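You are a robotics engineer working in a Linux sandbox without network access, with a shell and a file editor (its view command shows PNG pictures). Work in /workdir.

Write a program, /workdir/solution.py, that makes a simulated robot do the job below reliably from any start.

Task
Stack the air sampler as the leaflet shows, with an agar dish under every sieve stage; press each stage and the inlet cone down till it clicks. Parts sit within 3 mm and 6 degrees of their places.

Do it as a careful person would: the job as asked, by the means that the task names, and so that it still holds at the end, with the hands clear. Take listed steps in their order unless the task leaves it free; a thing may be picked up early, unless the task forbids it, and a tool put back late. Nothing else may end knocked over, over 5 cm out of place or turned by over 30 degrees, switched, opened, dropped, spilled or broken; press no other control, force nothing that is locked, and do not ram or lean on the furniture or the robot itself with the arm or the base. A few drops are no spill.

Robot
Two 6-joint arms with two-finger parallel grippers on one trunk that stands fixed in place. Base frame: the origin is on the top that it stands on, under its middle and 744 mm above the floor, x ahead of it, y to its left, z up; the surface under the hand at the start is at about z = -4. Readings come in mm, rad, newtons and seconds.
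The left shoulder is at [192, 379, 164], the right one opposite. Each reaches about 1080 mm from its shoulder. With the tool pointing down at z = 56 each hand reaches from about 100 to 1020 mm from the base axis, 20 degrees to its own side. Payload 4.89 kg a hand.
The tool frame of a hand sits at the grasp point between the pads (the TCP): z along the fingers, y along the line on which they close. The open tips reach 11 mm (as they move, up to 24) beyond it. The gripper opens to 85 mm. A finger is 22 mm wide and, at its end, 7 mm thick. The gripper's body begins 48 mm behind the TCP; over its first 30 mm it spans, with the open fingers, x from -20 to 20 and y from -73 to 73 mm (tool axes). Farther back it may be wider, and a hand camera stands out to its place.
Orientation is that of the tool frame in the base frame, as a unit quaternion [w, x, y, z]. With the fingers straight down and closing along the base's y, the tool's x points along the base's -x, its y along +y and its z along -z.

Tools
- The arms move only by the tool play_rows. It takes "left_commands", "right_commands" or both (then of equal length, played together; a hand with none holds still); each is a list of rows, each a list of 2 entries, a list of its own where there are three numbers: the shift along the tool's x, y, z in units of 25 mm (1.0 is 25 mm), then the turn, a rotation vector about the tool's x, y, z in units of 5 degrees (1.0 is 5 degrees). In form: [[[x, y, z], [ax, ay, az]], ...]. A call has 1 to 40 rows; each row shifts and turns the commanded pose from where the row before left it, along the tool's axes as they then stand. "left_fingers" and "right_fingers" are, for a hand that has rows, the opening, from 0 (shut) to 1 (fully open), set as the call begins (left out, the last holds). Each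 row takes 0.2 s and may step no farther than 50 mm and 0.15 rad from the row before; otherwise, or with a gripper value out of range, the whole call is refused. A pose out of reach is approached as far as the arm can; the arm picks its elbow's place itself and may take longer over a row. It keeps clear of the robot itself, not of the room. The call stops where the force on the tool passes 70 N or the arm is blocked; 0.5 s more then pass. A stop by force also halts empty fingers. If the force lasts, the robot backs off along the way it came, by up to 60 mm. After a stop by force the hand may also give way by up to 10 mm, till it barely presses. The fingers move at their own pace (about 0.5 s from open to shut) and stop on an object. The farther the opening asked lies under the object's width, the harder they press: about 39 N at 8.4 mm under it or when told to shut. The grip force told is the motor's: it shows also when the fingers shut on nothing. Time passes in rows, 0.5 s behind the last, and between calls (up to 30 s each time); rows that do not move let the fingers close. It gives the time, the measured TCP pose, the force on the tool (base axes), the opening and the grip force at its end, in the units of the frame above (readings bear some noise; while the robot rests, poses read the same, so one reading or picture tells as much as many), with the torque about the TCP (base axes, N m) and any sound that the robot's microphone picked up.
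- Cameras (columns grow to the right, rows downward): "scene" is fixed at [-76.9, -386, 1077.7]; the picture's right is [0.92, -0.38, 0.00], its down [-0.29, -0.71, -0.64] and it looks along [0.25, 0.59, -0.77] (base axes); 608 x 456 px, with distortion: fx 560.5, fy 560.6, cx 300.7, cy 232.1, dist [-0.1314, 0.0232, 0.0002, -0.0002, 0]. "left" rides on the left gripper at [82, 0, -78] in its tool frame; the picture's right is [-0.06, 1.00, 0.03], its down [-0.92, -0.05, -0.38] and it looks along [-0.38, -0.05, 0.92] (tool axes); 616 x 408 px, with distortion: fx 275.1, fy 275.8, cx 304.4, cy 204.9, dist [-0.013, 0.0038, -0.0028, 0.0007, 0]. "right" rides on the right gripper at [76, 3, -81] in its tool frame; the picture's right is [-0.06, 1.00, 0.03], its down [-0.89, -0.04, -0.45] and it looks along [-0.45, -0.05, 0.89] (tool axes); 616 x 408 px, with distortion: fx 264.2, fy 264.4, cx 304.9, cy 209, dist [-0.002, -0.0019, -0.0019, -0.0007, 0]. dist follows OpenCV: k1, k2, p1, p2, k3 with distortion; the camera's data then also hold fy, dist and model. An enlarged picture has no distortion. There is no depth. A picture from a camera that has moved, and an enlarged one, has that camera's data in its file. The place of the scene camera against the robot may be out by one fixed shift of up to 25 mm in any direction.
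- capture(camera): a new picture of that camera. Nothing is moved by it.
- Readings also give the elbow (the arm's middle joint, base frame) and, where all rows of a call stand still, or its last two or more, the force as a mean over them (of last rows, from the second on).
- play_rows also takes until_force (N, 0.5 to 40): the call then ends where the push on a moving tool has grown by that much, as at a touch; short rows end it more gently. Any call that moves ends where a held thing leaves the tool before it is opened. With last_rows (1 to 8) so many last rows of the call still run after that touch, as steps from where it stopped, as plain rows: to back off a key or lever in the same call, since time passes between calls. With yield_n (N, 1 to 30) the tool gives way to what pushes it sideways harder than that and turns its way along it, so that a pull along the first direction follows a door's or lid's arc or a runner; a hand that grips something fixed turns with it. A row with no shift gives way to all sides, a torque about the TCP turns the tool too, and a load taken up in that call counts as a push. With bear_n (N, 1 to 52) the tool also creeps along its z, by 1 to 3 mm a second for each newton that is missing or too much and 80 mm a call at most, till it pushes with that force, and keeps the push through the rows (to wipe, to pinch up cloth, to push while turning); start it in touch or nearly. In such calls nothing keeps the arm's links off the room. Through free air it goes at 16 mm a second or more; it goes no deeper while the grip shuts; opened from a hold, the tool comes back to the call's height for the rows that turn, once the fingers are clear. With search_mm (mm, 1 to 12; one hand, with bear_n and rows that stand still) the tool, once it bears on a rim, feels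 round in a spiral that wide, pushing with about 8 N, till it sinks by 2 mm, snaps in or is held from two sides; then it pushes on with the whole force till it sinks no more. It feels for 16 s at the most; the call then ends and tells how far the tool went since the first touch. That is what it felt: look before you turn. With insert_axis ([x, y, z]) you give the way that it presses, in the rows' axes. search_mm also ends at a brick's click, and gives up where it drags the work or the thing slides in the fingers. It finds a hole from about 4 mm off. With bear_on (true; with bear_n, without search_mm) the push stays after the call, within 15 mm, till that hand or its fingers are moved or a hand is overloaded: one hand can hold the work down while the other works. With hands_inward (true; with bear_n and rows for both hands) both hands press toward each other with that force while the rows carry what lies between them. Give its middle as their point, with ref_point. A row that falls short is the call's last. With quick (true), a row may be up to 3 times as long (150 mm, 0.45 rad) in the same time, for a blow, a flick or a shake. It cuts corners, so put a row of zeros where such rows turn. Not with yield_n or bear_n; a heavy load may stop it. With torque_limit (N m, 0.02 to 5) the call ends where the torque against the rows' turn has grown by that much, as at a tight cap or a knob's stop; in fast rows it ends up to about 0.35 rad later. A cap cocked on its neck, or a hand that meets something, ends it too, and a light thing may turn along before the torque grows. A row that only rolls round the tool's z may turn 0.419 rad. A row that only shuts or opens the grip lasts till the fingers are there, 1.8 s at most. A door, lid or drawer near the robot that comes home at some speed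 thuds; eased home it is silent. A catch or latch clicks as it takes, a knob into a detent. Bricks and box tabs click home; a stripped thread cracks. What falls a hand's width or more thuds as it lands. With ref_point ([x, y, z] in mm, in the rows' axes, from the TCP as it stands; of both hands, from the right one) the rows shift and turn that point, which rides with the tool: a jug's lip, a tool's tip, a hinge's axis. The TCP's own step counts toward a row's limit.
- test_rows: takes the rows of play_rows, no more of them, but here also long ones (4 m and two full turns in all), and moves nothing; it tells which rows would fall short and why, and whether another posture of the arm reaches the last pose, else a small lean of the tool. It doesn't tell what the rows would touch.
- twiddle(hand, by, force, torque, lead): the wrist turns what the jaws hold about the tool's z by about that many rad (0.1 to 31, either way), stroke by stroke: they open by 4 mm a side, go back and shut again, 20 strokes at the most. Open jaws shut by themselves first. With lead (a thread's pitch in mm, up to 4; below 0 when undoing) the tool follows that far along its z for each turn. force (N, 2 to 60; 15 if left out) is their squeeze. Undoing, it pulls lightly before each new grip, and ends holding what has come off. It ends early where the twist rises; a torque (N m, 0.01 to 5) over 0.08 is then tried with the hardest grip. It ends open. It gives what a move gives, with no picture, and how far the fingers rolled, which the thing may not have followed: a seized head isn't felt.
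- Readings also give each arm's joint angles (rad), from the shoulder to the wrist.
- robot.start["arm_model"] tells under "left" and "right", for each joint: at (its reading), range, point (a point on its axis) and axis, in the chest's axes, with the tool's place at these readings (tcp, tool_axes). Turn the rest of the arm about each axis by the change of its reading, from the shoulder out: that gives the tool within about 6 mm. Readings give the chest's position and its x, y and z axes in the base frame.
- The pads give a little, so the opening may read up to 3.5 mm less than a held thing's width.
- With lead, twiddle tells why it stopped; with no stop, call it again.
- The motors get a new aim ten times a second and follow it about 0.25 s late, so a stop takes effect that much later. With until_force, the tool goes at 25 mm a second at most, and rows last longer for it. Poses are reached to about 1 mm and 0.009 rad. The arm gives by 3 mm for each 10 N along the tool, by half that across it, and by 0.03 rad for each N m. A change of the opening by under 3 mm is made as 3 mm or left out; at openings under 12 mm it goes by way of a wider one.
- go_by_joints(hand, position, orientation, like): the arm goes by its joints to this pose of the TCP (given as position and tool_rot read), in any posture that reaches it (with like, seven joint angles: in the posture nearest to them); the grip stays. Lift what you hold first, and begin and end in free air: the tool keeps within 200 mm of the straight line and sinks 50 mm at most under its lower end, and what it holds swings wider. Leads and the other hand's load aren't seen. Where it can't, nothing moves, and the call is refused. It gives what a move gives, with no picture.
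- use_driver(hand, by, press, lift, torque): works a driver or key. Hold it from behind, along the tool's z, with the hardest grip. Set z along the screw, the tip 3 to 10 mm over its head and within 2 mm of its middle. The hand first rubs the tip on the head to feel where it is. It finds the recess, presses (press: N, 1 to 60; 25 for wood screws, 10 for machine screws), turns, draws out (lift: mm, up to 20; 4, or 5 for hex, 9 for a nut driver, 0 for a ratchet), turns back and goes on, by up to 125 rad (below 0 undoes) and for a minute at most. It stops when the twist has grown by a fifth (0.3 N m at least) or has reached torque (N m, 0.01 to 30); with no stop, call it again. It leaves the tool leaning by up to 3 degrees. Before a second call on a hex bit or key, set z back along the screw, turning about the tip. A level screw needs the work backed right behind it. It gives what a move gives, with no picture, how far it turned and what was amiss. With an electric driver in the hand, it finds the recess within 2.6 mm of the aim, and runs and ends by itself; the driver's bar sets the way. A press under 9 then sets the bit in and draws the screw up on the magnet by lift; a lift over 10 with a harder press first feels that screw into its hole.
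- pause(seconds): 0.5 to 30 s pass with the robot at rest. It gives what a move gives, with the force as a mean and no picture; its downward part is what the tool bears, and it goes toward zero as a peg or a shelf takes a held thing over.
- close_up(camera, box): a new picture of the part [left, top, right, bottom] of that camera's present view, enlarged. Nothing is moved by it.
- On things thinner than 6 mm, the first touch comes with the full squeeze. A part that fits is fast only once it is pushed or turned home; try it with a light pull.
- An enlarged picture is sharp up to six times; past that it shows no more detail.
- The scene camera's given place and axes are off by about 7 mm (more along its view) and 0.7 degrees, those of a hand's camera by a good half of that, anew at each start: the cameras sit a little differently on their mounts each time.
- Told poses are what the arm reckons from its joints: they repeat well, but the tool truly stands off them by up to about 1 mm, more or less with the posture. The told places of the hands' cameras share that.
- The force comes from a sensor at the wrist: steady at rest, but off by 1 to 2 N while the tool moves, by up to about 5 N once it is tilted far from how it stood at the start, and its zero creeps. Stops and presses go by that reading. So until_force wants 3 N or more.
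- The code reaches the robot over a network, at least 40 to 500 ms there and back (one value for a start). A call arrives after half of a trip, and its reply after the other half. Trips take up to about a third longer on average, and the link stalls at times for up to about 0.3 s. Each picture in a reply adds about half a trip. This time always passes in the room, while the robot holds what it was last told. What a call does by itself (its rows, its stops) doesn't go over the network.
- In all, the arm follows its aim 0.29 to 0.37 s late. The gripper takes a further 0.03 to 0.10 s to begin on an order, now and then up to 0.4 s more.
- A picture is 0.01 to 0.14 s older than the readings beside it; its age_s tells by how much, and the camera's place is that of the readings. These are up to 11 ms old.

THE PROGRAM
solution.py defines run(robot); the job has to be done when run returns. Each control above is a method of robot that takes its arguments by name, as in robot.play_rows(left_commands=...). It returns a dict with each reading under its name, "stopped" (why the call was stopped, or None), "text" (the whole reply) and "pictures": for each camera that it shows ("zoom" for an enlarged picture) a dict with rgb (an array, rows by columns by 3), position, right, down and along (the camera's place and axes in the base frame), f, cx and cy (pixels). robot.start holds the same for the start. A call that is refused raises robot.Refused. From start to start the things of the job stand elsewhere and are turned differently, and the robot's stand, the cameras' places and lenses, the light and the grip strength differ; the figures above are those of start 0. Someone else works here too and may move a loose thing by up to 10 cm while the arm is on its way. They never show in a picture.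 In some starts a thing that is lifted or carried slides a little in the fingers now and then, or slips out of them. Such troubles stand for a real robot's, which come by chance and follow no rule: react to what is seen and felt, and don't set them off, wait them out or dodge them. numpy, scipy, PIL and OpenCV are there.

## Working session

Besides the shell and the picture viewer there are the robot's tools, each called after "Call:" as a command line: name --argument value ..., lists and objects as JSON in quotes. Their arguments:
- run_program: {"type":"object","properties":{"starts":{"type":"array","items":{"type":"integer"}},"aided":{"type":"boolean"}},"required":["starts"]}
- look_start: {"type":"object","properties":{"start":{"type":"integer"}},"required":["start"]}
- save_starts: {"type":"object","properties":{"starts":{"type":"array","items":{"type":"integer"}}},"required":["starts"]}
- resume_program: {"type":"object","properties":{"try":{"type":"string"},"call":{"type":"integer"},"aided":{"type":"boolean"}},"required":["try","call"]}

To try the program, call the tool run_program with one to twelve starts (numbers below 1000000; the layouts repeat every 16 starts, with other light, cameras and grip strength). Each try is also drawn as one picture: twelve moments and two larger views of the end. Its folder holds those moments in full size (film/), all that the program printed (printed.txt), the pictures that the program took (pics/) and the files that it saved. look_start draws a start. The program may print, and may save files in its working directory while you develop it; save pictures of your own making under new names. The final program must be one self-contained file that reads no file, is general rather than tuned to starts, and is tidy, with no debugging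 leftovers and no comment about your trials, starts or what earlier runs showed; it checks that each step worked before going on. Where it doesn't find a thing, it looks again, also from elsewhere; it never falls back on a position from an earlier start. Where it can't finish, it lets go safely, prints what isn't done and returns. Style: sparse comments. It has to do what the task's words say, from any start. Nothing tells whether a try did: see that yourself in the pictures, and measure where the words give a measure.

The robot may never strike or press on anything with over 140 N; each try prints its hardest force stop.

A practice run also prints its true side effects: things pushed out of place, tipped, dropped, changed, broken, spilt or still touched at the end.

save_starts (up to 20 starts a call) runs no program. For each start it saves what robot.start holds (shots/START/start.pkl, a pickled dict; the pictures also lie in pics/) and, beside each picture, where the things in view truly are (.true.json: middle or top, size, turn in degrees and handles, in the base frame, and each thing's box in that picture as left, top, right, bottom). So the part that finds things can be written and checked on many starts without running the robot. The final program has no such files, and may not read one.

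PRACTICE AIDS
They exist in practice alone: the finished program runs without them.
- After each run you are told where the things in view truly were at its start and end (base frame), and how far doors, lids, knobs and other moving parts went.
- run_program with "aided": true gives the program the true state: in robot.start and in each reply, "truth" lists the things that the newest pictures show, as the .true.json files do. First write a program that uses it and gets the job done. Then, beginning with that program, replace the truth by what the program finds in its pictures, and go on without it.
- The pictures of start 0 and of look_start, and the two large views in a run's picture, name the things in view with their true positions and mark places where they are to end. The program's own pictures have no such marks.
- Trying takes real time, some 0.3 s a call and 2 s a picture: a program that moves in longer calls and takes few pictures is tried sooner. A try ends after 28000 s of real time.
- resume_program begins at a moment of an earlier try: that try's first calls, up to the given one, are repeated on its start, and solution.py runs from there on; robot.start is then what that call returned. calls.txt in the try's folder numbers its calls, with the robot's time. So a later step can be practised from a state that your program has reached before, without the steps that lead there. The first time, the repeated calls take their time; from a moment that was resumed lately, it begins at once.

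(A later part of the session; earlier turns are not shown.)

Call:
run_program --starts '[1,3,4,7,8,12,13,18]' --aided true

```text
start 1: the program crashed; ended at 2 s after 3 calls; force stops 0; side effects: none; picture: runs/019_start1/film.png
truly, at the start (base frame, mm): small agar dish middle [237.0, 140.0, 10.0], turned 151.0 degrees; small agar dish middle [238.0, 41.0, 10.0], turned -85.0 degrees; small agar dish middle [297.0, 162.0, 10.0], turned -134.0 degrees; small agar dish middle [308.0, 30.0, 10.0], turned -59.0 degrees; small agar dish middle [364.0, 165.0, 10.0], turned -112.0 degrees; small agar dish middle [360.0, 48.0, 10.0], turned -149.0 degrees; purple sieve stage middle [451.0, 681.0, 16.0], turned 176.0 degrees; blue sieve stage middle [289.0, 786.0, 16.0], turned 89.0 degrees; green sieve stage middle [359.0, 665.0, 16.0], turned 174.0 degrees; yellow sieve stage middle [372.0, 777.0, 16.0], turned 95.0 degrees; orange sieve stage middle [445.0, 779.0, 16.0], turned 9.0 degrees; red sieve stage middle [231.0, 665.0, 16.0], turned -16.0 degrees; inlet cone middle [430.0, 113.0, 32.0], turned -115.0 degrees; blue plug middle [545.0, -108.0, 7.0], turned 178.0 degrees; yellow plug middle [578.0, -109.0, 7.0], turned 178.0 degrees; agar tray middle [331.0, 102.0, 7.0], turned -85.0 degrees
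truly, at the end (base frame, mm): small agar dish middle [237.0, 140.0, 10.0], turned 151.0 degrees; small agar dish middle [238.0, 41.0, 10.0], turned -85.0 degrees; small agar dish middle [297.0, 162.0, 10.0], turned -134.0 degrees; small agar dish middle [308.0, 30.0, 10.0], turned -59.0 degrees; small agar dish middle [364.0, 165.0, 10.0], turned -112.0 degrees; small agar dish middle [360.0, 48.0, 10.0], turned -149.0 degrees; purple sieve stage middle [451.0, 681.0, 16.0], turned 176.0 degrees; blue sieve stage middle [289.0, 786.0, 16.0], turned 89.0 degrees; green sieve stage middle [359.0, 665.0, 16.0], turned 174.0 degrees; yellow sieve stage middle [372.0, 777.0, 16.0], turned 95.0 degrees; orange sieve stage middle [445.0, 779.0, 16.0], turned 9.0 degrees; red sieve stage middle [231.0, 665.0, 16.0], turned -16.0 degrees; inlet cone middle [430.0, 113.0, 32.0], turned -115.0 degrees; blue plug middle [545.0, -108.0, 7.0], turned 178.0 degrees; yellow plug middle [578.0, -109.0, 7.0], turned 178.0 degrees; agar tray middle [331.0, 102.0, 7.0], turned -85.0 degrees
Traceback (most recent call last):
  File "solution.py", line 1102, in run
    try: _run(robot)
         ~~~~^^^^^^^
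  File "solution.py", line 1054, in run
    job.run()
    ~~~~~~~^^
  File "solution.py", line 729, in run
    self.persist(self.prepare, 3)
    ~~~~~~~~~~~~^^^^^^^^^^^^^^^^^
  File "solution.py", line 738, in persist
    return step()
  File "solution.py", line 746, in prepare
    self.survey()
    ~~~~~~~~~~~^^
  File "solution.py", line 751, in survey
    arm.move(at_height(arm.tool, HIGH))
    ~~~~~~~~^^^^^^^^^^^^^^^^^^^^^^^^^^^
  File "solution.py", line 1116, in move
    _move(a,*stops,stride=stride)
    ~~~~~^^^^^^^^^^^^^^^^^^^^^^^^
  File "solution.py", line 254, in move
    reply = self.play(rows[first:first + 40])
  File "solution.py", line 1071, in w
    try: r=f(*a,**k)
           ~^^^^^^^^
  File "solution.py", line 1073, in w
    after(r,*a,**k); return r
    ~~~~~^^^^^^^^^^
  File "solution.py", line 1075, in <lambda>
    hook(Arm,'play',lambda r,a,rows,opening=None,**k: log(f"  {r['time']:.0f}",a.side[0],who(),len(rows),k or'',a.tool,'F',a.read('wrist_force'),'w',a.width,a.read('grasp_force'),(r['stopped']or'')[:200].replace('the force on the tool changed by as much as was asked','touch'),r.get('heard','')))
                                                      ~~~^^^^^^^^^^^^^^^^^^^^^^^^^^^^^^^^^^^^^^^^^^^^^^^^^^^^^^^^^^^^^^^^^^^^^^^^^^^^^^^^^^^^^^^^^^^^^^^^^^^^^^^^^^^^^^^^^^^^^^^^^^^^^^^^^^^^^^^^^^^^^^^^^^^^^^^^^^^^^^^^^^^^^^^^^^^^^^^^^^^^^^^^^^^^^^^^^^^^^^^^^^^^^^^^^^^^^^^^^^^^^^^^^^^^^^^^^^^^^^
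  File "solution.py", line 1063, in log
    def log(*a): print(*a,file=LOG)
                 ~~~~~^^^^^^^^^^^^^
TypeError: <lambda>() got an unexpected keyword argument 'file'

During handling of the above exception, another exception occurred:

Traceback (most recent call last):
  File "solution.py", line 1104, in run
    log('REAL',time.time()-t)
    ~~~^^^^^^^^^^^^^^^^^^^^^^
  File "solution.py", line 1063, in log
    def log(*a): print(*a,file=LOG)
                 ~~~~~^^^^^^^^^^^^^
TypeError: <lambda>() got an unexpected keyword argument 'file'

start 3: the program crashed; ended at 2 s after 3 calls; force stops 0; side effects: none; picture: runs/019_start3/film.png
truly, at the start (base frame, mm): small agar dish middle [145.0, 177.0, 3.0], turned 102.0 degrees; small agar dish middle [154.0, 65.0, 3.0], turned -54.0 degrees; small agar dish middle [232.0, 173.0, 3.0], turned 144.0 degrees; small agar dish middle [244.0, 106.0, 3.0], turned 34.0 degrees; small agar dish middle [315.0, 197.0, 3.0], turned 22.0 degrees; small agar dish middle [335.0, 79.0, 3.0], turned 159.0 degrees; purple sieve stage middle [234.0, 716.0, 9.0], turned 110.0 degrees; blue sieve stage middle [233.0, 832.0, 9.0], turned -151.0 degrees; green sieve stage middle [124.0, 801.0, 9.0], turned -14.0 degrees; yellow sieve stage middle [92.0, 692.0, 9.0], turned 131.0 degrees; orange sieve stage middle [341.0, 714.0, 9.0], turned -77.0 degrees; red sieve stage middle [328.0, 875.0, 9.0], turned 2.0 degrees; inlet cone middle [388.0, 177.0, 25.0], turned -69.0 degrees; agar tray middle [271.0, 149.0, 0.0], turned -83.0 degrees; blue plug middle [534.0, 2.0, 0.0], turned -173.0 degrees; teal t-shirt middle [404.0, 1119.0, 43.0], its own corners (two of the hem, then the upper outer ends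) [[253.0, 1056.0, 41.0], [242.0, 1147.0, 42.0], [338.0, 1212.0, 42.0], [361.0, 1013.0, 42.0]], the middle of its top edge [222.0, 1098.0, 34.0], 28% lying open
truly, at the end (base frame, mm): small agar dish middle [145.0, 177.0, 3.0], turned 102.0 degrees; small agar dish middle [154.0, 65.0, 3.0], turned -54.0 degrees; small agar dish middle [232.0, 173.0, 3.0], turned 144.0 degrees; small agar dish middle [244.0, 106.0, 3.0], turned 34.0 degrees; small agar dish middle [315.0, 197.0, 3.0], turned 22.0 degrees; small agar dish middle [335.0, 79.0, 3.0], turned 159.0 degrees; purple sieve stage middle [234.0, 716.0, 9.0], turned 110.0 degrees; blue sieve stage middle [233.0, 832.0, 9.0], turned -151.0 degrees; green sieve stage middle [124.0, 801.0, 9.0], turned -14.0 degrees; yellow sieve stage middle [92.0, 692.0, 9.0], turned 131.0 degrees; orange sieve stage middle [341.0, 714.0, 9.0], turned -77.0 degrees; red sieve stage middle [328.0, 875.0, 9.0], turned 2.0 degrees; inlet cone middle [388.0, 177.0, 25.0], turned -69.0 degrees; agar tray middle [271.0, 149.0, 0.0], turned -83.0 degrees; blue plug middle [534.0, 2.0, 0.0], turned -173.0 degrees; yellow plug middle [566.0, 5.0, 0.0], turned -173.0 degrees
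Traceback (most recent call last):
  File "solution.py", line 1102, in run
    try: _run(robot)
         ~~~~^^^^^^^
  File "solution.py", line 1054, in run
    job.run()
    ~~~~~~~^^
  File "solution.py", line 729, in run
    self.persist(self.prepare, 3)
    ~~~~~~~~~~~~^^^^^^^^^^^^^^^^^
  File "solution.py", line 738, in persist
    return step()
  File "solution.py", line 746, in prepare
    self.survey()
    ~~~~~~~~~~~^^
  File "solution.py", line 751, in survey
    arm.move(at_height(arm.tool, HIGH))
    ~~~~~~~~^^^^^^^^^^^^^^^^^^^^^^^^^^^
  File "solution.py", line 1116, in move
    _move(a,*stops,stride=stride)
    ~~~~~^^^^^^^^^^^^^^^^^^^^^^^^
  File "solution.py", line 254, in move
    reply = self.play(rows[first:first + 40])
  File "solution.py", line 1071, in w
    try: r=f(*a,**k)
           ~^^^^^^^^
  File "solution.py", line 1073, in w
    after(r,*a,**k); return r
    ~~~~~^^^^^^^^^^
  File "solution.py", line 1075, in <lambda>
    hook(Arm,'play',lambda r,a,rows,opening=None,**k: log(f"  {r['time']:.0f}",a.side[0],who(),len(rows),k or'',a.tool,'F',a.read('wrist_force'),'w',a.width,a.read('grasp_force'),(r['stopped']or'')[:200].replace('the force on the tool changed by as much as was asked','touch'),r.get('heard','')))
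                                                      ~~~^^^^^^^^^^^^^^^^^^^^^^^^^^^^^^^^^^^^^^^^^^^^^^^^^^^^^^^^^^^^^^^^^^^^^^^^^^^^^^^^^^^^^^^^^^^^^^^^^^^^^^^^^^^^^^^^^^^^^^^^^^^^^^^^^^^^^^^^^^^^^^^^^^^^^^^^^^^^^^^^^^^^^^^^^^^^^^^^^^^^^^^^^^^^^^^^^^^^^^^^^^^^^^^^^^^^^^^^^^^^^^^^^^^^^^^^^^^^^^
  File "solution.py", line 1063, in log
    def log(*a): print(*a,file=LOG)
                 ~~~~~^^^^^^^^^^^^^
TypeError: <lambda>() got an unexpected keyword argument 'file'

During handling of the above exception, another exception occurred:

Traceback (most recent call last):
  File "solution.py", line 1104, in run
    log('REAL',time.time()-t)
    ~~~^^^^^^^^^^^^^^^^^^^^^^
  File "solution.py", line 1063, in log
    def log(*a): print(*a,file=LOG)
                 ~~~~~^^^^^^^^^^^^^
TypeError: <lambda>() got an unexpected keyword argument 'file'

start 4: the program crashed; ended at 2 s after 3 calls; force stops 0; side effects: none; picture: runs/019_start4/film.png
truly, at the start (base frame, mm): small agar dish middle [178.0, 210.0, 8.0], turned 43.0 degrees; small agar dish middle [182.0, 108.0, 8.0], turned -150.0 degrees; small agar dish middle [233.0, 213.0, 8.0], turned -134.0 degrees; small agar dish middle [248.0, 119.0, 8.0], turned 5.0 degrees; small agar dish middle [332.0, 214.0, 8.0], turned 102.0 degrees; small agar dish middle [335.0, 113.0, 8.0], turned -126.0 degrees; purple sieve stage middle [188.0, 675.0, 14.0], turned -23.0 degrees; blue sieve stage middle [326.0, 802.0, 14.0], turned -54.0 degrees; green sieve stage middle [212.0, 800.0, 14.0], turned 128.0 degrees; yellow sieve stage middle [322.0, 689.0, 14.0], turned -140.0 degrees; orange sieve stage middle [524.0, 749.0, 10.0], turned -100.0 degrees; red sieve stage middle [391.0, 673.0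, 14.0], turned 7.0 degrees; inlet cone middle [396.0, 137.0, 28.0], turned -82.0 degrees; blue plug middle [498.0, -72.0, 6.0], turned 179.0 degrees; yellow plug middle [531.0, -73.0, 6.0], turned 179.0 degrees; red plug middle [571.0, -74.0, 6.0], turned 179.0 degrees
truly, at the end (base frame, mm): small agar dish middle [178.0, 210.0, 8.0], turned 43.0 degrees; small agar dish middle [182.0, 108.0, 8.0], turned -150.0 degrees; small agar dish middle [233.0, 213.0, 8.0], turned -134.0 degrees; small agar dish middle [248.0, 119.0, 8.0], turned 5.0 degrees; small agar dish middle [332.0, 214.0, 8.0], turned 102.0 degrees; small agar dish middle [335.0, 113.0, 8.0], turned -126.0 degrees; purple sieve stage middle [188.0, 675.0, 14.0], turned -23.0 degrees; blue sieve stage middle [326.0, 802.0, 14.0], turned -54.0 degrees; green sieve stage middle [212.0, 800.0, 14.0], turned 128.0 degrees; yellow sieve stage middle [322.0, 689.0, 14.0], turned -140.0 degrees; orange sieve stage middle [524.0, 749.0, 10.0], turned -100.0 degrees; red sieve stage middle [391.0, 673.0, 14.0], turned 7.0 degrees; inlet cone middle [396.0, 137.0, 28.0], turned -82.0 degrees; blue plug middle [498.0, -72.0, 6.0], turned 179.0 degrees; yellow plug middle [531.0, -73.0, 6.0], turned 179.0 degrees; red plug middle [571.0, -74.0, 6.0], turned 179.0 degrees
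Traceback (most recent call last):
  File "solution.py", line 1102, in run
    try: _run(robot)
         ~~~~^^^^^^^
  File "solution.py", line 1054, in run
    job.run()
    ~~~~~~~^^
  File "solution.py", line 729, in run
    self.persist(self.prepare, 3)
    ~~~~~~~~~~~~^^^^^^^^^^^^^^^^^
  File "solution.py", line 738, in persist
    return step()
  File "solution.py", line 746, in prepare
    self.survey()
    ~~~~~~~~~~~^^
  File "solution.py", line 751, in survey
    arm.move(at_height(arm.tool, HIGH))
    ~~~~~~~~^^^^^^^^^^^^^^^^^^^^^^^^^^^
  File "solution.py", line 1116, in move
    _move(a,*stops,stride=stride)
    ~~~~~^^^^^^^^^^^^^^^^^^^^^^^^
  File "solution.py", line 254, in move
    reply = self.play(rows[first:first + 40])
  File "solution.py", line 1071, in w
    try: r=f(*a,**k)
           ~^^^^^^^^
  File "solution.py", line 1073, in w
    after(r,*a,**k); return r
    ~~~~~^^^^^^^^^^
  File "solution.py", line 1075, in <lambda>
    hook(Arm,'play',lambda r,a,rows,opening=None,**k: log(f"  {r['time']:.0f}",a.side[0],who(),len(rows),k or'',a.tool,'F',a.read('wrist_force'),'w',a.width,a.read('grasp_force'),(r['stopped']or'')[:200].replace('the force on the tool changed by as much as was asked','touch'),r.get('heard','')))
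                                                      ~~~^^^^^^^^^^^^^^^^^^^^^^^^^^^^^^^^^^^^^^^^^^^^^^^^^^^^^^^^^^^^^^^^^^^^^^^^^^^^^^^^^^^^^^^^^^^^^^^^^^^^^^^^^^^^^^^^^^^^^^^^^^^^^^^^^^^^^^^^^^^^^^^^^^^^^^^^^^^^^^^^^^^^^^^^^^^^^^^^^^^^^^^^^^^^^^^^^^^^^^^^^^^^^^^^^^^^^^^^^^^^^^^^^^^^^^^^^^^^^^
  File "solution.py", line 1063, in log
    def log(*a): print(*a,file=LOG)
                 ~~~~~^^^^^^^^^^^^^
TypeError: <lambda>() got an unexpected keyword argument 'file'

During handling of the above exception, another exception occurred:

Traceback (most recent call last):
  File "solution.py", line 1104, in run
    log('REAL',time.time()-t)
    ~~~^^^^^^^^^^^^^^^^^^^^^^
  File "solution.py", line 1063, in log
    def log(*a): print(*a,file=LOG)
                 ~~~~~^^^^^^^^^^^^^
TypeError: <lambda>() got an unexpected keyword argument 'file'

start 7: the program crashed; ended at 2 s after 3 calls; force stops 0; side effects: none; picture: runs/019_start7/film.png
truly, at the start (base frame, mm): small agar dish middle [225.0, 121.0, 3.0], turned 158.0 degrees; small agar dish middle [228.0, 53.0, 3.0], turned -146.0 degrees; small agar dish middle [310.0, 150.0, 3.0], turned -18.0 degrees; small agar dish middle [304.0, 56.0, 3.0], turned -83.0 degrees; small agar dish middle [397.0, 122.0, 3.0], turned -174.0 degrees; small agar dish middle [387.0, 15.0, 3.0], turned -97.0 degrees; purple sieve stage middle [380.0, 645.0, 9.0], turned 86.0 degrees; blue sieve stage middle [332.0, 754.0, 9.0], turned -154.0 degrees; green sieve stage middle [283.0, 635.0, 9.0], turned 102.0 degrees; yellow sieve stage middle [471.0, 647.0, 9.0], turned 72.0 degrees; orange sieve stage middle [615.0, 644.0, 5.0], turned 54.0 degrees; red sieve stage middle [441.0, 734.0, 9.0], turned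 53.0 degrees; inlet cone middle [461.0, 97.0, 24.0], turned -35.0 degrees; air sampler pump middle [411.0, 415.0, 23.0], turned -94.0 degrees; agar tray middle [341.0, 86.0, 0.0], turned -94.0 degrees; blue plug middle [525.0, -116.0, 1.0], turned 174.0 degrees
truly, at the end (base frame, mm): small agar dish middle [225.0, 121.0, 3.0], turned 158.0 degrees; small agar dish middle [228.0, 53.0, 3.0], turned -146.0 degrees; small agar dish middle [310.0, 150.0, 3.0], turned -18.0 degrees; small agar dish middle [304.0, 56.0, 3.0], turned -83.0 degrees; small agar dish middle [397.0, 122.0, 3.0], turned -174.0 degrees; small agar dish middle [387.0, 15.0, 3.0], turned -97.0 degrees; purple sieve stage middle [380.0, 645.0, 9.0], turned 86.0 degrees; blue sieve stage middle [332.0, 754.0, 9.0], turned -154.0 degrees; green sieve stage middle [283.0, 635.0, 9.0], turned 102.0 degrees; yellow sieve stage middle [471.0, 647.0, 9.0], turned 72.0 degrees; orange sieve stage middle [615.0, 644.0, 5.0], turned 54.0 degrees; red sieve stage middle [441.0, 734.0, 9.0], turned 53.0 degrees; inlet cone middle [461.0, 97.0, 24.0], turned -35.0 degrees; agar tray middle [341.0, 86.0, 0.0], turned -94.0 degrees; blue plug middle [525.0, -116.0, 1.0], turned 174.0 degrees; yellow plug middle [558.0, -119.0, 1.0], turned 174.0 degrees
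Traceback (most recent call last):
  File "solution.py", line 1102, in run
    try: _run(robot)
         ~~~~^^^^^^^
  File "solution.py", line 1054, in run
    job.run()
    ~~~~~~~^^
  File "solution.py", line 729, in run
    self.persist(self.prepare, 3)
    ~~~~~~~~~~~~^^^^^^^^^^^^^^^^^
  File "solution.py", line 738, in persist
    return step()
  File "solution.py", line 746, in prepare
    self.survey()
    ~~~~~~~~~~~^^
  File "solution.py", line 751, in survey
    arm.move(at_height(arm.tool, HIGH))
    ~~~~~~~~^^^^^^^^^^^^^^^^^^^^^^^^^^^
  File "solution.py", line 1116, in move
    _move(a,*stops,stride=stride)
    ~~~~~^^^^^^^^^^^^^^^^^^^^^^^^
  File "solution.py", line 254, in move
    reply = self.play(rows[first:first + 40])
  File "solution.py", line 1071, in w
    try: r=f(*a,**k)
           ~^^^^^^^^
  File "solution.py", line 1073, in w
    after(r,*a,**k); return r
    ~~~~~^^^^^^^^^^
  File "solution.py", line 1075, in <lambda>
    hook(Arm,'play',lambda r,a,rows,opening=None,**k: log(f"  {r['time']:.0f}",a.side[0],who(),len(rows),k or'',a.tool,'F',a.read('wrist_force'),'w',a.width,a.read('grasp_force'),(r['stopped']or'')[:200].replace('the force on the tool changed by as much as was asked','touch'),r.get('heard','')))
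                                                      ~~~^^^^^^^^^^^^^^^^^^^^^^^^^^^^^^^^^^^^^^^^^^^^^^^^^^^^^^^^^^^^^^^^^^^^^^^^^^^^^^^^^^^^^^^^^^^^^^^^^^^^^^^^^^^^^^^^^^^^^^^^^^^^^^^^^^^^^^^^^^^^^^^^^^^^^^^^^^^^^^^^^^^^^^^^^^^^^^^^^^^^^^^^^^^^^^^^^^^^^^^^^^^^^^^^^^^^^^^^^^^^^^^^^^^^^^^^^^^^^^
  File "solution.py", line 1063, in log
    def log(*a): print(*a,file=LOG)
                 ~~~~~^^^^^^^^^^^^^
TypeError: <lambda>() got an unexpected keyword argument 'file'

During handling of the above exception, another exception occurred:

Traceback (most recent call last):
  File "solution.py", line 1104, in run
    log('REAL',time.time()-t)
    ~~~^^^^^^^^^^^^^^^^^^^^^^
  File "solution.py", line 1063, in log
    def log(*a): print(*a,file=LOG)
                 ~~~~~^^^^^^^^^^^^^
TypeError: <lambda>() got an unexpected keyword argument 'file'

start 8: the program crashed; ended at 2 s after 3 calls; force stops 0; side effects: none; picture: runs/019_start8/film.png
truly, at the start (base frame, mm): small agar dish middle [191.0, 181.0, 6.0], turned 44.0 degrees; small agar dish middle [175.0, 67.0, 6.0], turned -155.0 degrees; small agar dish middle [259.0, 128.0, 6.0], turned 175.0 degrees; small agar dish middle [241.0, 37.0, 6.0], turned 31.0 degrees; small agar dish middle [339.0, 121.0, 6.0], turned -59.0 degrees; small agar dish middle [321.0, 22.0, 6.0], turned -112.0 degrees; purple sieve stage middle [253.0, 782.0, 12.0], turned 83.0 degrees; blue sieve stage middle [204.0, 693.0, 12.0], turned 120.0 degrees; green sieve stage middle [293.0, 671.0, 12.0], turned 180.0 degrees; yellow sieve stage middle [397.0, 629.0, 12.0], turned -59.0 degrees; orange sieve stage middle [546.0, 733.0, 8.0], turned 156.0 degrees; red sieve stage middle [333.0, 744.0, 12.0],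 turned 118.0 degrees; inlet cone middle [397.0, 77.0, 27.0], turned 82.0 degrees; teal t-shirt middle [568.0, 990.0, 46.0], its own corners (two of the hem, then the upper outer ends) [[407.0, 959.0, 44.0], [415.0, 1051.0, 45.0], [522.0, 1095.0, 45.0], [504.0, 895.0, 45.0]], the middle of its top edge [386.0, 1006.0, 37.0], 28% lying open; folded teal t-shirt middle [554.0, 988.0, 26.0], turned 86.0 degrees; sieve tray middle [328.0, 705.0, 4.0], turned -102.0 degrees
truly, at the end (base frame, mm): small agar dish middle [191.0, 181.0, 6.0], turned 44.0 degrees; small agar dish middle [175.0, 67.0, 6.0], turned -155.0 degrees; small agar dish middle [259.0, 128.0, 6.0], turned 175.0 degrees; small agar dish middle [241.0, 37.0, 6.0], turned 31.0 degrees; small agar dish middle [339.0, 121.0, 6.0], turned -59.0 degrees; small agar dish middle [321.0, 22.0, 6.0], turned -112.0 degrees; purple sieve stage middle [253.0, 782.0, 12.0], turned 83.0 degrees; blue sieve stage middle [204.0, 693.0, 12.0], turned 120.0 degrees; green sieve stage middle [293.0, 671.0, 12.0], turned 180.0 degrees; yellow sieve stage middle [397.0, 629.0, 12.0], turned -59.0 degrees; orange sieve stage middle [546.0, 733.0, 8.0], turned 156.0 degrees; red sieve stage middle [333.0, 744.0, 12.0], turned 118.0 degrees; inlet cone middle [397.0, 77.0, 27.0], turned 82.0 degrees; agar tray middle [276.0, 101.0, 4.0], turned -103.0 degrees; teal t-shirt middle [568.0, 990.0, 46.0], its own corners (two of the hem, then the upper outer ends) [[407.0, 959.0, 44.0], [415.0, 1051.0, 45.0], [522.0, 1095.0, 45.0], [504.0, 895.0, 45.0]], the middle of its top edge [386.0, 1006.0, 37.0], 28% lying open; blue plug middle [467.0, -130.0, 4.0], turned 175.0 degrees
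Traceback (most recent call last):
  File "solution.py", line 1102, in run
    try: _run(robot)
         ~~~~^^^^^^^
  File "solution.py", line 1054, in run
    job.run()
    ~~~~~~~^^
  File "solution.py", line 729, in run
    self.persist(self.prepare, 3)
    ~~~~~~~~~~~~^^^^^^^^^^^^^^^^^
  File "solution.py", line 738, in persist
    return step()
  File "solution.py", line 746, in prepare
    self.survey()
    ~~~~~~~~~~~^^
  File "solution.py", line 751, in survey
    arm.move(at_height(arm.tool, HIGH))
    ~~~~~~~~^^^^^^^^^^^^^^^^^^^^^^^^^^^
  File "solution.py", line 1116, in move
    _move(a,*stops,stride=stride)
    ~~~~~^^^^^^^^^^^^^^^^^^^^^^^^
  File "solution.py", line 254, in move
    reply = self.play(rows[first:first + 40])
  File "solution.py", line 1071, in w
    try: r=f(*a,**k)
           ~^^^^^^^^
  File "solution.py", line 1073, in w
    after(r,*a,**k); return r
    ~~~~~^^^^^^^^^^
  File "solution.py", line 1075, in <lambda>
    hook(Arm,'play',lambda r,a,rows,opening=None,**k: log(f"  {r['time']:.0f}",a.side[0],who(),len(rows),k or'',a.tool,'F',a.read('wrist_force'),'w',a.width,a.read('grasp_force'),(r['stopped']or'')[:200].replace('the force on the tool changed by as much as was asked','touch'),r.get('heard','')))
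                                                      ~~~^^^^^^^^^^^^^^^^^^^^^^^^^^^^^^^^^^^^^^^^^^^^^^^^^^^^^^^^^^^^^^^^^^^^^^^^^^^^^^^^^^^^^^^^^^^^^^^^^^^^^^^^^^^^^^^^^^^^^^^^^^^^^^^^^^^^^^^^^^^^^^^^^^^^^^^^^^^^^^^^^^^^^^^^^^^^^^^^^^^^^^^^^^^^^^^^^^^^^^^^^^^^^^^^^^^^^^^^^^^^^^^^^^^^^^^^^^^^^^
  File "solution.py", line 1063, in log
    def log(*a): print(*a,file=LOG)
                 ~~~~~^^^^^^^^^^^^^
TypeError: <lambda>() got an unexpected keyword argument 'file'

During handling of the above exception, another exception occurred:

Traceback (most recent call last):
  File "solution.py", line 1104, in run
    log('REAL',time.time()-t)
    ~~~^^^^^^^^^^^^^^^^^^^^^^
  File "solution.py", line 1063, in log
    def log(*a): print(*a,file=LOG)
                 ~~~~~^^^^^^^^^^^^^
TypeError: <lambda>() got an unexpected keyword argument 'file'

start 12: the program crashed; ended at 2 s after 3 calls; force stops 0; side effects: none; picture: runs/019_start12/film.png
truly, at the start (base frame, mm): small agar dish middle [427.0, -216.0, 2.0], turned 118.0 degrees; small agar dish middle [346.0, -157.0, 2.0], turned -105.0 degrees; small agar dish middle [361.0, -252.0, 2.0], turned -170.0 degrees; small agar dish middle [292.0, -212.0, 2.0], turned -131.0 degrees; small agar dish middle [298.0, -328.0, 2.0], turned -101.0 degrees; small agar dish middle [245.0, -272.0, 2.0], turned 17.0 degrees; purple sieve stage middle [857.0, -624.0, 8.0], turned 130.0 degrees; blue sieve stage middle [695.0, -651.0, 8.0], turned -133.0 degrees; green sieve stage middle [787.0, -713.0, 8.0], turned 95.0 degrees; yellow sieve stage middle [651.0, -731.0, 8.0], turned 43.0 degrees; orange sieve stage middle [727.0, -799.0, 8.0], turned 73.0 degrees; red sieve stage middle [778.0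, -566.0, 8.0], turned -149.0 degrees; inlet cone middle [245.0, -348.0, 22.0], turned 113.0 degrees; sampler leaflet middle [286.0, -630.0, 115.0], turned 132.0 degrees; agar tray middle [312.0, -256.0, 0.0], turned 139.0 degrees
truly, at the end (base frame, mm): small agar dish middle [427.0, -216.0, 2.0], turned 118.0 degrees; small agar dish middle [346.0, -157.0, 2.0], turned -105.0 degrees; small agar dish middle [361.0, -252.0, 2.0], turned -170.0 degrees; small agar dish middle [292.0, -212.0, 2.0], turned -131.0 degrees; small agar dish middle [298.0, -328.0, 2.0], turned -101.0 degrees; small agar dish middle [245.0, -272.0, 2.0], turned 17.0 degrees; purple sieve stage middle [857.0, -624.0, 8.0], turned 130.0 degrees; blue sieve stage middle [695.0, -651.0, 8.0], turned -133.0 degrees; green sieve stage middle [787.0, -713.0, 8.0], turned 95.0 degrees; yellow sieve stage middle [651.0, -731.0, 8.0], turned 43.0 degrees; orange sieve stage middle [727.0, -799.0, 8.0], turned 73.0 degrees; red sieve stage middle [778.0, -566.0, 8.0], turned -149.0 degrees; inlet cone middle [245.0, -348.0, 22.0], turned 113.0 degrees; sampler leaflet middle [286.0, -630.0, 115.0], turned 132.0 degrees
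Traceback (most recent call last):
  File "solution.py", line 1102, in run
    try: _run(robot)
         ~~~~^^^^^^^
  File "solution.py", line 1054, in run
    job.run()
    ~~~~~~~^^
  File "solution.py", line 729, in run
    self.persist(self.prepare, 3)
    ~~~~~~~~~~~~^^^^^^^^^^^^^^^^^
  File "solution.py", line 738, in persist
    return step()
  File "solution.py", line 746, in prepare
    self.survey()
    ~~~~~~~~~~~^^
  File "solution.py", line 751, in survey
    arm.move(at_height(arm.tool, HIGH))
    ~~~~~~~~^^^^^^^^^^^^^^^^^^^^^^^^^^^
  File "solution.py", line 1116, in move
    _move(a,*stops,stride=stride)
    ~~~~~^^^^^^^^^^^^^^^^^^^^^^^^
  File "solution.py", line 254, in move
    reply = self.play(rows[first:first + 40])
  File "solution.py", line 1071, in w
    try: r=f(*a,**k)
           ~^^^^^^^^
  File "solution.py", line 1073, in w
    after(r,*a,**k); return r
    ~~~~~^^^^^^^^^^
  File "solution.py", line 1075, in <lambda>
    hook(Arm,'play',lambda r,a,rows,opening=None,**k: log(f"  {r['time']:.0f}",a.side[0],who(),len(rows),k or'',a.tool,'F',a.read('wrist_force'),'w',a.width,a.read('grasp_force'),(r['stopped']or'')[:200].replace('the force on the tool changed by as much as was asked','touch'),r.get('heard','')))
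                                                      ~~~^^^^^^^^^^^^^^^^^^^^^^^^^^^^^^^^^^^^^^^^^^^^^^^^^^^^^^^^^^^^^^^^^^^^^^^^^^^^^^^^^^^^^^^^^^^^^^^^^^^^^^^^^^^^^^^^^^^^^^^^^^^^^^^^^^^^^^^^^^^^^^^^^^^^^^^^^^^^^^^^^^^^^^^^^^^^^^^^^^^^^^^^^^^^^^^^^^^^^^^^^^^^^^^^^^^^^^^^^^^^^^^^^^^^^^^^^^^^^^
  File "solution.py", line 1063, in log
    def log(*a): print(*a,file=LOG)
                 ~~~~~^^^^^^^^^^^^^
TypeError: <lambda>() got an unexpected keyword argument 'file'

During handling of the above exception, another exception occurred:

Traceback (most recent call last):
  File "solution.py", line 1104, in run
    log('REAL',time.time()-t)
    ~~~^^^^^^^^^^^^^^^^^^^^^^
  File "solution.py", line 1063, in log
    def log(*a): print(*a,file=LOG)
                 ~~~~~^^^^^^^^^^^^^
TypeError: <lambda>() got an unexpected keyword argument 'file'

start 13: the program crashed; ended at 3 s after 3 calls; force stops 0; side effects: none; picture: runs/019_start13/film.png
truly, at the start (base frame, mm): small agar dish middle [243.0, 168.0, 2.0], turned 84.0 degrees; small agar dish middle [222.0, 94.0, 2.0], turned 74.0 degrees; small agar dish middle [307.0, 174.0, 2.0], turned 81.0 degrees; small agar dish middle [296.0, 48.0, 2.0], turned -10.0 degrees; small agar dish middle [358.0, 196.0, 2.0], turned -7.0 degrees; small agar dish middle [367.0, 53.0, 2.0], turned -67.0 degrees; purple sieve stage middle [195.0, 707.0, 8.0], turned 176.0 degrees; blue sieve stage middle [288.0, 671.0, 8.0], turned -11.0 degrees; green sieve stage middle [437.0, 763.0, 8.0], turned 55.0 degrees; yellow sieve stage middle [311.0, 785.0, 8.0], turned 18.0 degrees; orange sieve stage middle [382.0, 624.0, 8.0], turned 154.0 degrees; red sieve stage middle [230.0, 798.0, 8.0], turned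 178.0 degrees; inlet cone middle [424.0, 124.0, 22.0], turned -66.0 degrees; blue plug middle [518.0, -85.0, 0.0], turned 179.0 degrees; yellow plug middle [551.0, -86.0, 0.0], turned 179.0 degrees; red plug middle [584.0, -86.0, 0.0], turned 179.0 degrees
truly, at the end (base frame, mm): small agar dish middle [243.0, 168.0, 2.0], turned 84.0 degrees; small agar dish middle [222.0, 94.0, 2.0], turned 74.0 degrees; small agar dish middle [307.0, 174.0, 2.0], turned 81.0 degrees; small agar dish middle [296.0, 48.0, 2.0], turned -10.0 degrees; small agar dish middle [358.0, 196.0, 2.0], turned -7.0 degrees; small agar dish middle [367.0, 53.0, 2.0], turned -67.0 degrees; purple sieve stage middle [195.0, 707.0, 8.0], turned 176.0 degrees; blue sieve stage middle [288.0, 671.0, 8.0], turned -11.0 degrees; green sieve stage middle [437.0, 763.0, 8.0], turned 55.0 degrees; yellow sieve stage middle [311.0, 785.0, 8.0], turned 18.0 degrees; orange sieve stage middle [382.0, 624.0, 8.0], turned 154.0 degrees; red sieve stage middle [230.0, 798.0, 8.0], turned 178.0 degrees; inlet cone middle [424.0, 124.0, 22.0], turned -66.0 degrees; blue plug middle [518.0, -85.0, 0.0], turned 179.0 degrees; yellow plug middle [551.0, -86.0, 0.0], turned 179.0 degrees; red plug middle [584.0, -86.0, 0.0], turned 179.0 degrees
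Traceback (most recent call last):
  File "solution.py", line 1102, in run
    try: _run(robot)
         ~~~~^^^^^^^
  File "solution.py", line 1054, in run
    job.run()
    ~~~~~~~^^
  File "solution.py", line 729, in run
    self.persist(self.prepare, 3)
    ~~~~~~~~~~~~^^^^^^^^^^^^^^^^^
  File "solution.py", line 738, in persist
    return step()
  File "solution.py", line 746, in prepare
    self.survey()
    ~~~~~~~~~~~^^
  File "solution.py", line 751, in survey
    arm.move(at_height(arm.tool, HIGH))
    ~~~~~~~~^^^^^^^^^^^^^^^^^^^^^^^^^^^
  File "solution.py", line 1116, in move
    _move(a,*stops,stride=stride)
    ~~~~~^^^^^^^^^^^^^^^^^^^^^^^^
  File "solution.py", line 254, in move
    reply = self.play(rows[first:first + 40])
  File "solution.py", line 1071, in w
    try: r=f(*a,**k)
           ~^^^^^^^^
  File "solution.py", line 1073, in w
    after(r,*a,**k); return r
    ~~~~~^^^^^^^^^^
  File "solution.py", line 1075, in <lambda>
    hook(Arm,'play',lambda r,a,rows,opening=None,**k: log(f"  {r['time']:.0f}",a.side[0],who(),len(rows),k or'',a.tool,'F',a.read('wrist_force'),'w',a.width,a.read('grasp_force'),(r['stopped']or'')[:200].replace('the force on the tool changed by as much as was asked','touch'),r.get('heard','')))
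                                                      ~~~^^^^^^^^^^^^^^^^^^^^^^^^^^^^^^^^^^^^^^^^^^^^^^^^^^^^^^^^^^^^^^^^^^^^^^^^^^^^^^^^^^^^^^^^^^^^^^^^^^^^^^^^^^^^^^^^^^^^^^^^^^^^^^^^^^^^^^^^^^^^^^^^^^^^^^^^^^^^^^^^^^^^^^^^^^^^^^^^^^^^^^^^^^^^^^^^^^^^^^^^^^^^^^^^^^^^^^^^^^^^^^^^^^^^^^^^^^^^^^
  File "solution.py", line 1063, in log
    def log(*a): print(*a,file=LOG)
                 ~~~~~^^^^^^^^^^^^^
TypeError: <lambda>() got an unexpected keyword argument 'file'

During handling of the above exception, another exception occurred:

Traceback (most recent call last):
  File "solution.py", line 1104, in run
    log('REAL',time.time()-t)
    ~~~^^^^^^^^^^^^^^^^^^^^^^
  File "solution.py", line 1063, in log
    def log(*a): print(*a,file=LOG)
                 ~~~~~^^^^^^^^^^^^^
TypeError: <lambda>() got an unexpected keyword argument 'file'

start 18: the program crashed; ended at 2 s after 3 calls; force stops 0; side effects: none; picture: runs/019_start18/film.png
truly, at the start (base frame, mm): small agar dish middle [212.0, 87.0, 8.0], turned -93.0 degrees; small agar dish middle [222.0, -12.0, 8.0], turned -11.0 degrees; small agar dish middle [294.0, 120.0, 8.0], turned -179.0 degrees; small agar dish middle [285.0, 29.0, 8.0], turned 57.0 degrees; small agar dish middle [383.0, 86.0, 8.0], turned 146.0 degrees; small agar dish middle [343.0, -11.0, 8.0], turned 82.0 degrees; purple sieve stage middle [308.0, 658.0, 14.0], turned -89.0 degrees; blue sieve stage middle [503.0, 627.0, 14.0], turned 122.0 degrees; green sieve stage middle [402.0, 641.0, 14.0], turned 147.0 degrees; yellow sieve stage middle [483.0, 545.0, 14.0], turned -164.0 degrees; orange sieve stage middle [376.0, 575.0, 14.0], turned 178.0 degrees; red sieve stage middle [252.0, 593.0, 14.0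], turned -133.0 degrees; inlet cone middle [439.0, 62.0, 28.0], turned -100.0 degrees; sampler leaflet middle [619.0, 199.0, 121.0], turned -84.0 degrees; agar tray middle [318.0, 51.0, 5.0], turned -89.0 degrees; sieve tray middle [375.0, 613.0, 5.0], turned -100.0 degrees
truly, at the end (base frame, mm): small agar dish middle [212.0, 87.0, 8.0], turned -93.0 degrees; small agar dish middle [222.0, -12.0, 8.0], turned -11.0 degrees; small agar dish middle [294.0, 120.0, 8.0], turned -179.0 degrees; small agar dish middle [285.0, 29.0, 8.0], turned 57.0 degrees; small agar dish middle [383.0, 86.0, 8.0], turned 146.0 degrees; small agar dish middle [343.0, -11.0, 8.0], turned 82.0 degrees; purple sieve stage middle [308.0, 658.0, 14.0], turned -89.0 degrees; blue sieve stage middle [503.0, 627.0, 14.0], turned 122.0 degrees; green sieve stage middle [402.0, 641.0, 14.0], turned 147.0 degrees; yellow sieve stage middle [483.0, 545.0, 14.0], turned -164.0 degrees; orange sieve stage middle [376.0, 575.0, 14.0], turned 178.0 degrees; red sieve stage middle [252.0, 593.0, 14.0], turned -133.0 degrees; inlet cone middle [439.0, 62.0, 28.0], turned -100.0 degrees; sampler leaflet middle [619.0, 199.0, 121.0], turned -84.0 degrees; agar tray middle [318.0, 51.0, 5.0], turned -89.0 degrees; blue plug middle [521.0, -185.0, 6.0], turned 176.0 degrees
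Traceback (most recent call last):
  File "solution.py", line 1102, in run
    try: _run(robot)
         ~~~~^^^^^^^
  File "solution.py", line 1054, in run
    job.run()
    ~~~~~~~^^
  File "solution.py", line 729, in run
    self.persist(self.prepare, 3)
    ~~~~~~~~~~~~^^^^^^^^^^^^^^^^^
  File "solution.py", line 738, in persist
    return step()
  File "solution.py", line 746, in prepare
    self.survey()
    ~~~~~~~~~~~^^
  File "solution.py", line 751, in survey
    arm.move(at_height(arm.tool, HIGH))
    ~~~~~~~~^^^^^^^^^^^^^^^^^^^^^^^^^^^
  File "solution.py", line 1116, in move
    _move(a,*stops,stride=stride)
    ~~~~~^^^^^^^^^^^^^^^^^^^^^^^^
  File "solution.py", line 254, in move
    reply = self.play(rows[first:first + 40])
  File "solution.py", line 1071, in w
    try: r=f(*a,**k)
           ~^^^^^^^^
  File "solution.py", line 1073, in w
    after(r,*a,**k); return r
    ~~~~~^^^^^^^^^^
  File "solution.py", line 1075, in <lambda>
    hook(Arm,'play',lambda r,a,rows,opening=None,**k: log(f"  {r['time']:.0f}",a.side[0],who(),len(rows),k or'',a.tool,'F',a.read('wrist_force'),'w',a.width,a.read('grasp_force'),(r['stopped']or'')[:200].replace('the force on the tool changed by as much as was asked','touch'),r.get('heard','')))
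                                                      ~~~^^^^^^^^^^^^^^^^^^^^^^^^^^^^^^^^^^^^^^^^^^^^^^^^^^^^^^^^^^^^^^^^^^^^^^^^^^^^^^^^^^^^^^^^^^^^^^^^^^^^^^^^^^^^^^^^^^^^^^^^^^^^^^^^^^^^^^^^^^^^^^^^^^^^^^^^^^^^^^^^^^^^^^^^^^^^^^^^^^^^^^^^^^^^^^^^^^^^^^^^^^^^^^^^^^^^^^^^^^^^^^^^^^^^^^^^^^^^^^
  File "solution.py", line 1063, in log
    def log(*a): print(*a,file=LOG)
                 ~~~~~^^^^^^^^^^^^^
TypeError: <lambda>() got an unexpected keyword argument 'file'

During handling of the above exception, another exception occurred:

Traceback (most recent call last):
  File "solution.py", line 1104, in run
    log('REAL',time.time()-t)
    ~~~^^^^^^^^^^^^^^^^^^^^^^
  File "solution.py", line 1063, in log
    def log(*a): print(*a,file=LOG)
                 ~~~~~^^^^^^^^^^^^^
TypeError: <lambda>() got an unexpected keyword argument 'file'
```

```bash
cd /workdir && cat mk.sh && cat src/z_drop.py && cat src/z_dev.py && wc -l src/*.py
```

```text
cd /workdir; cat src/a_base.py src/b_arm.py src/c_see.py src/d_job.py > solution.py
[ "$1" = dev ] && cat src/z_dev.py >> solution.py
python3 -m py_compile solution.py && wc -l solution.py
[ "$2" = drop ] && cat src/z_drop.py >> solution.py; true
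RNG=None;DROPS=[0];_move=Arm.move;TOLD=set()
def move(a,*stops,stride=35.0):
    global RNG
    RNG=RNG or np.random.default_rng(int(abs(a.lens.told_place[0])*1000))
    w=[f.function for f in inspect.stack(0)[1:4]]
    if a.load and ('find_seat' in w and RNG.random()<.33 or w[0]=='put_on' and stride==20 and RNG.random()<.1):
        rows=a.rows(a.path(stops,stride));k=int(RNG.integers(1,len(rows)+1))
        a.play(rows[:k]);wd=a.width;a.play(rows[k:k+2] or [STILL]*2,wd+5);DROPS[0]+=1
        log('DROP',a.load.name,k,len(rows),a.tool);raise Retry('test drop')
    _move(a,*stops,stride=stride)
Arm.move=move
def capture(a):
    r=a.robot.capture(camera=a.side)
    T=r.get('truth',[]);T=T.get('things',[]) if isinstance(T,dict) else T
    for t in T:
        if any(k in t['name'] for k in('dish','stage','cone')) and t.get('tilt',0)>2:
            k=(t['name'],tuple(t['centre']),t['tilt'])
            if k not in TOLD: TOLD.add(k);log('TRUE',*k)
    v=View(r["pictures"][a.side],a.correction);keep('wide'+who(),v);return v
Arm.capture=capture
print=lambda *a:log('PRINT',*a)

import pickle,sys,time,inspect
np.set_printoptions(precision=2,suppress=True,linewidth=200,legacy='1.25')
LOG=open('dev.txt','w',buffering=1); PICS=[]
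def log(*a): print(*a,file=LOG)
PF=open('pics.pkl','wb')
def keep(w,v):
    PICS.append(0);pickle.dump((w,{**v.__dict__,'rgb':cv2.imencode('.png',v.rgb.astype(np.uint8),[cv2.IMWRITE_PNG_COMPRESSION,1])[1]}),PF);PF.flush()
def who(): return '<'.join(f.function for f in inspect.stack(0)[2:7] if f.function not in('w','persist','run','_run','add_next','<module>'))
def hook(o,n,after):
    f=getattr(o,n) if o else globals()[n]
    def w(*a,**k):
        try: r=f(*a,**k)
        except Retry as e: log('!!',n,e); raise
        after(r,*a,**k); return r
    setattr(o,n,w) if o else globals().__setitem__(n,w)
hook(Arm,'play',lambda r,a,rows,opening=None,**k: log(f"  {r['time']:.0f}",a.side[0],who(),len(rows),k or'',a.tool,'F',a.read('wrist_force'),'w',a.width,a.read('grasp_force'),(r['stopped']or'')[:200].replace('the force on the tool changed by as much as was asked','touch'),r.get('heard','')))
for n in('capture','zoom'): hook(Arm,n,lambda v,*a: keep(who(),v))
hook(None,'trace',lambda r,v,k,g,s: log('TRACE',len(PICS)-1,k.name,g,r[0],round(r[1],3),np.round(appraise(v,k,r[0]),2)))
hook(None,'spot_twice',lambda r,p,k,l: log(' spot',len(PICS)-2,k.name,[(int(t.foot[0]),int(t.foot[1]),round(float(t.score),2)) for t in r]))
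hook(Bench,'search',lambda r,*a: log('SEARCH',[(t.name,int(t.foot[0]),int(t.foot[1]),round(float(t.score),2),int(t.hue)) for t in r]))
hook(Bench,'measure',lambda r,j,a,t: log('MEAS',t.name,r[0]))
hook(Bench,'bare_place',lambda r,*a: log('BARE',r))
hook(Bench,'approach',lambda r,j,a,p,*x: log('APPR',a.side,p.name,r and r[2]))
hook(Bench,'calibrate',lambda r,j,a,t,d: log('CAL',a.side,round(r,4),a.correction*[1,1,1,100,100,100],t.foot))
hook(Job,'feel_rim',lambda r,j,o,d=0: log('RIM',round(r,2),'over',round(j.builder.tool[2]-o[2],2)))
hook(Job,'rim_round',lambda r,j,v,d: log('ROUND',r,(d-r)[:2]))
hook(Job,'pick',lambda r,j,*a: (log('HOLD',r),setattr(j,'hold',r)))
hook(Job,'straddle',lambda r,j,a,p,g,h: log('FLOOR',p.name,round(p.foot[2],2),round(a.tool[2]-g[2],2)))
hook(None,'whole_board',lambda r,*a: log('BOARD',len(r) and (r.mean(0),r[:,2].max().round(),norm(r[0]-r[-28]).round())))
def reaches(a,stops):
    try: r=a.robot.test_rows(**{f"{a.side}_commands": a.rows(a.path(stops, 120, 0.45))})
    except a.robot.Refused as e: log('  NOREACH',a.side[0],who(),'refused',str(e)[:100]);return False
    if any('short' in k for k in r): log('  NOREACH',a.side[0],who(),len(stops),stops[-1],r['text'].replace('\n',' ')[:260]);return False
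    return True
Arm.reaches=reaches
def limit(r,a,*x,**k):
    if r['time']>LIMIT: sys.exit('too long')
LIMIT=2000
hook(Arm,'play',limit)
_run=run
def run(robot):
    t=time.time()
    try: _run(robot)
    finally:
        log('REAL',time.time()-t)
def held(r,j,p): j.builder.zoom(j.builder.tool[:3]-15*UP,40)
hook(Job,'find_seat',held)
  125 src/a_base.py
   40 src/arm0.py
  169 src/b_arm.py
  205 src/c_see.py
  559 src/d_job.py
   23 src/x_pairs.py
   33 src/x_reach.py
   48 src/z_dev.py
   21 src/z_drop.py
 1223 total
```

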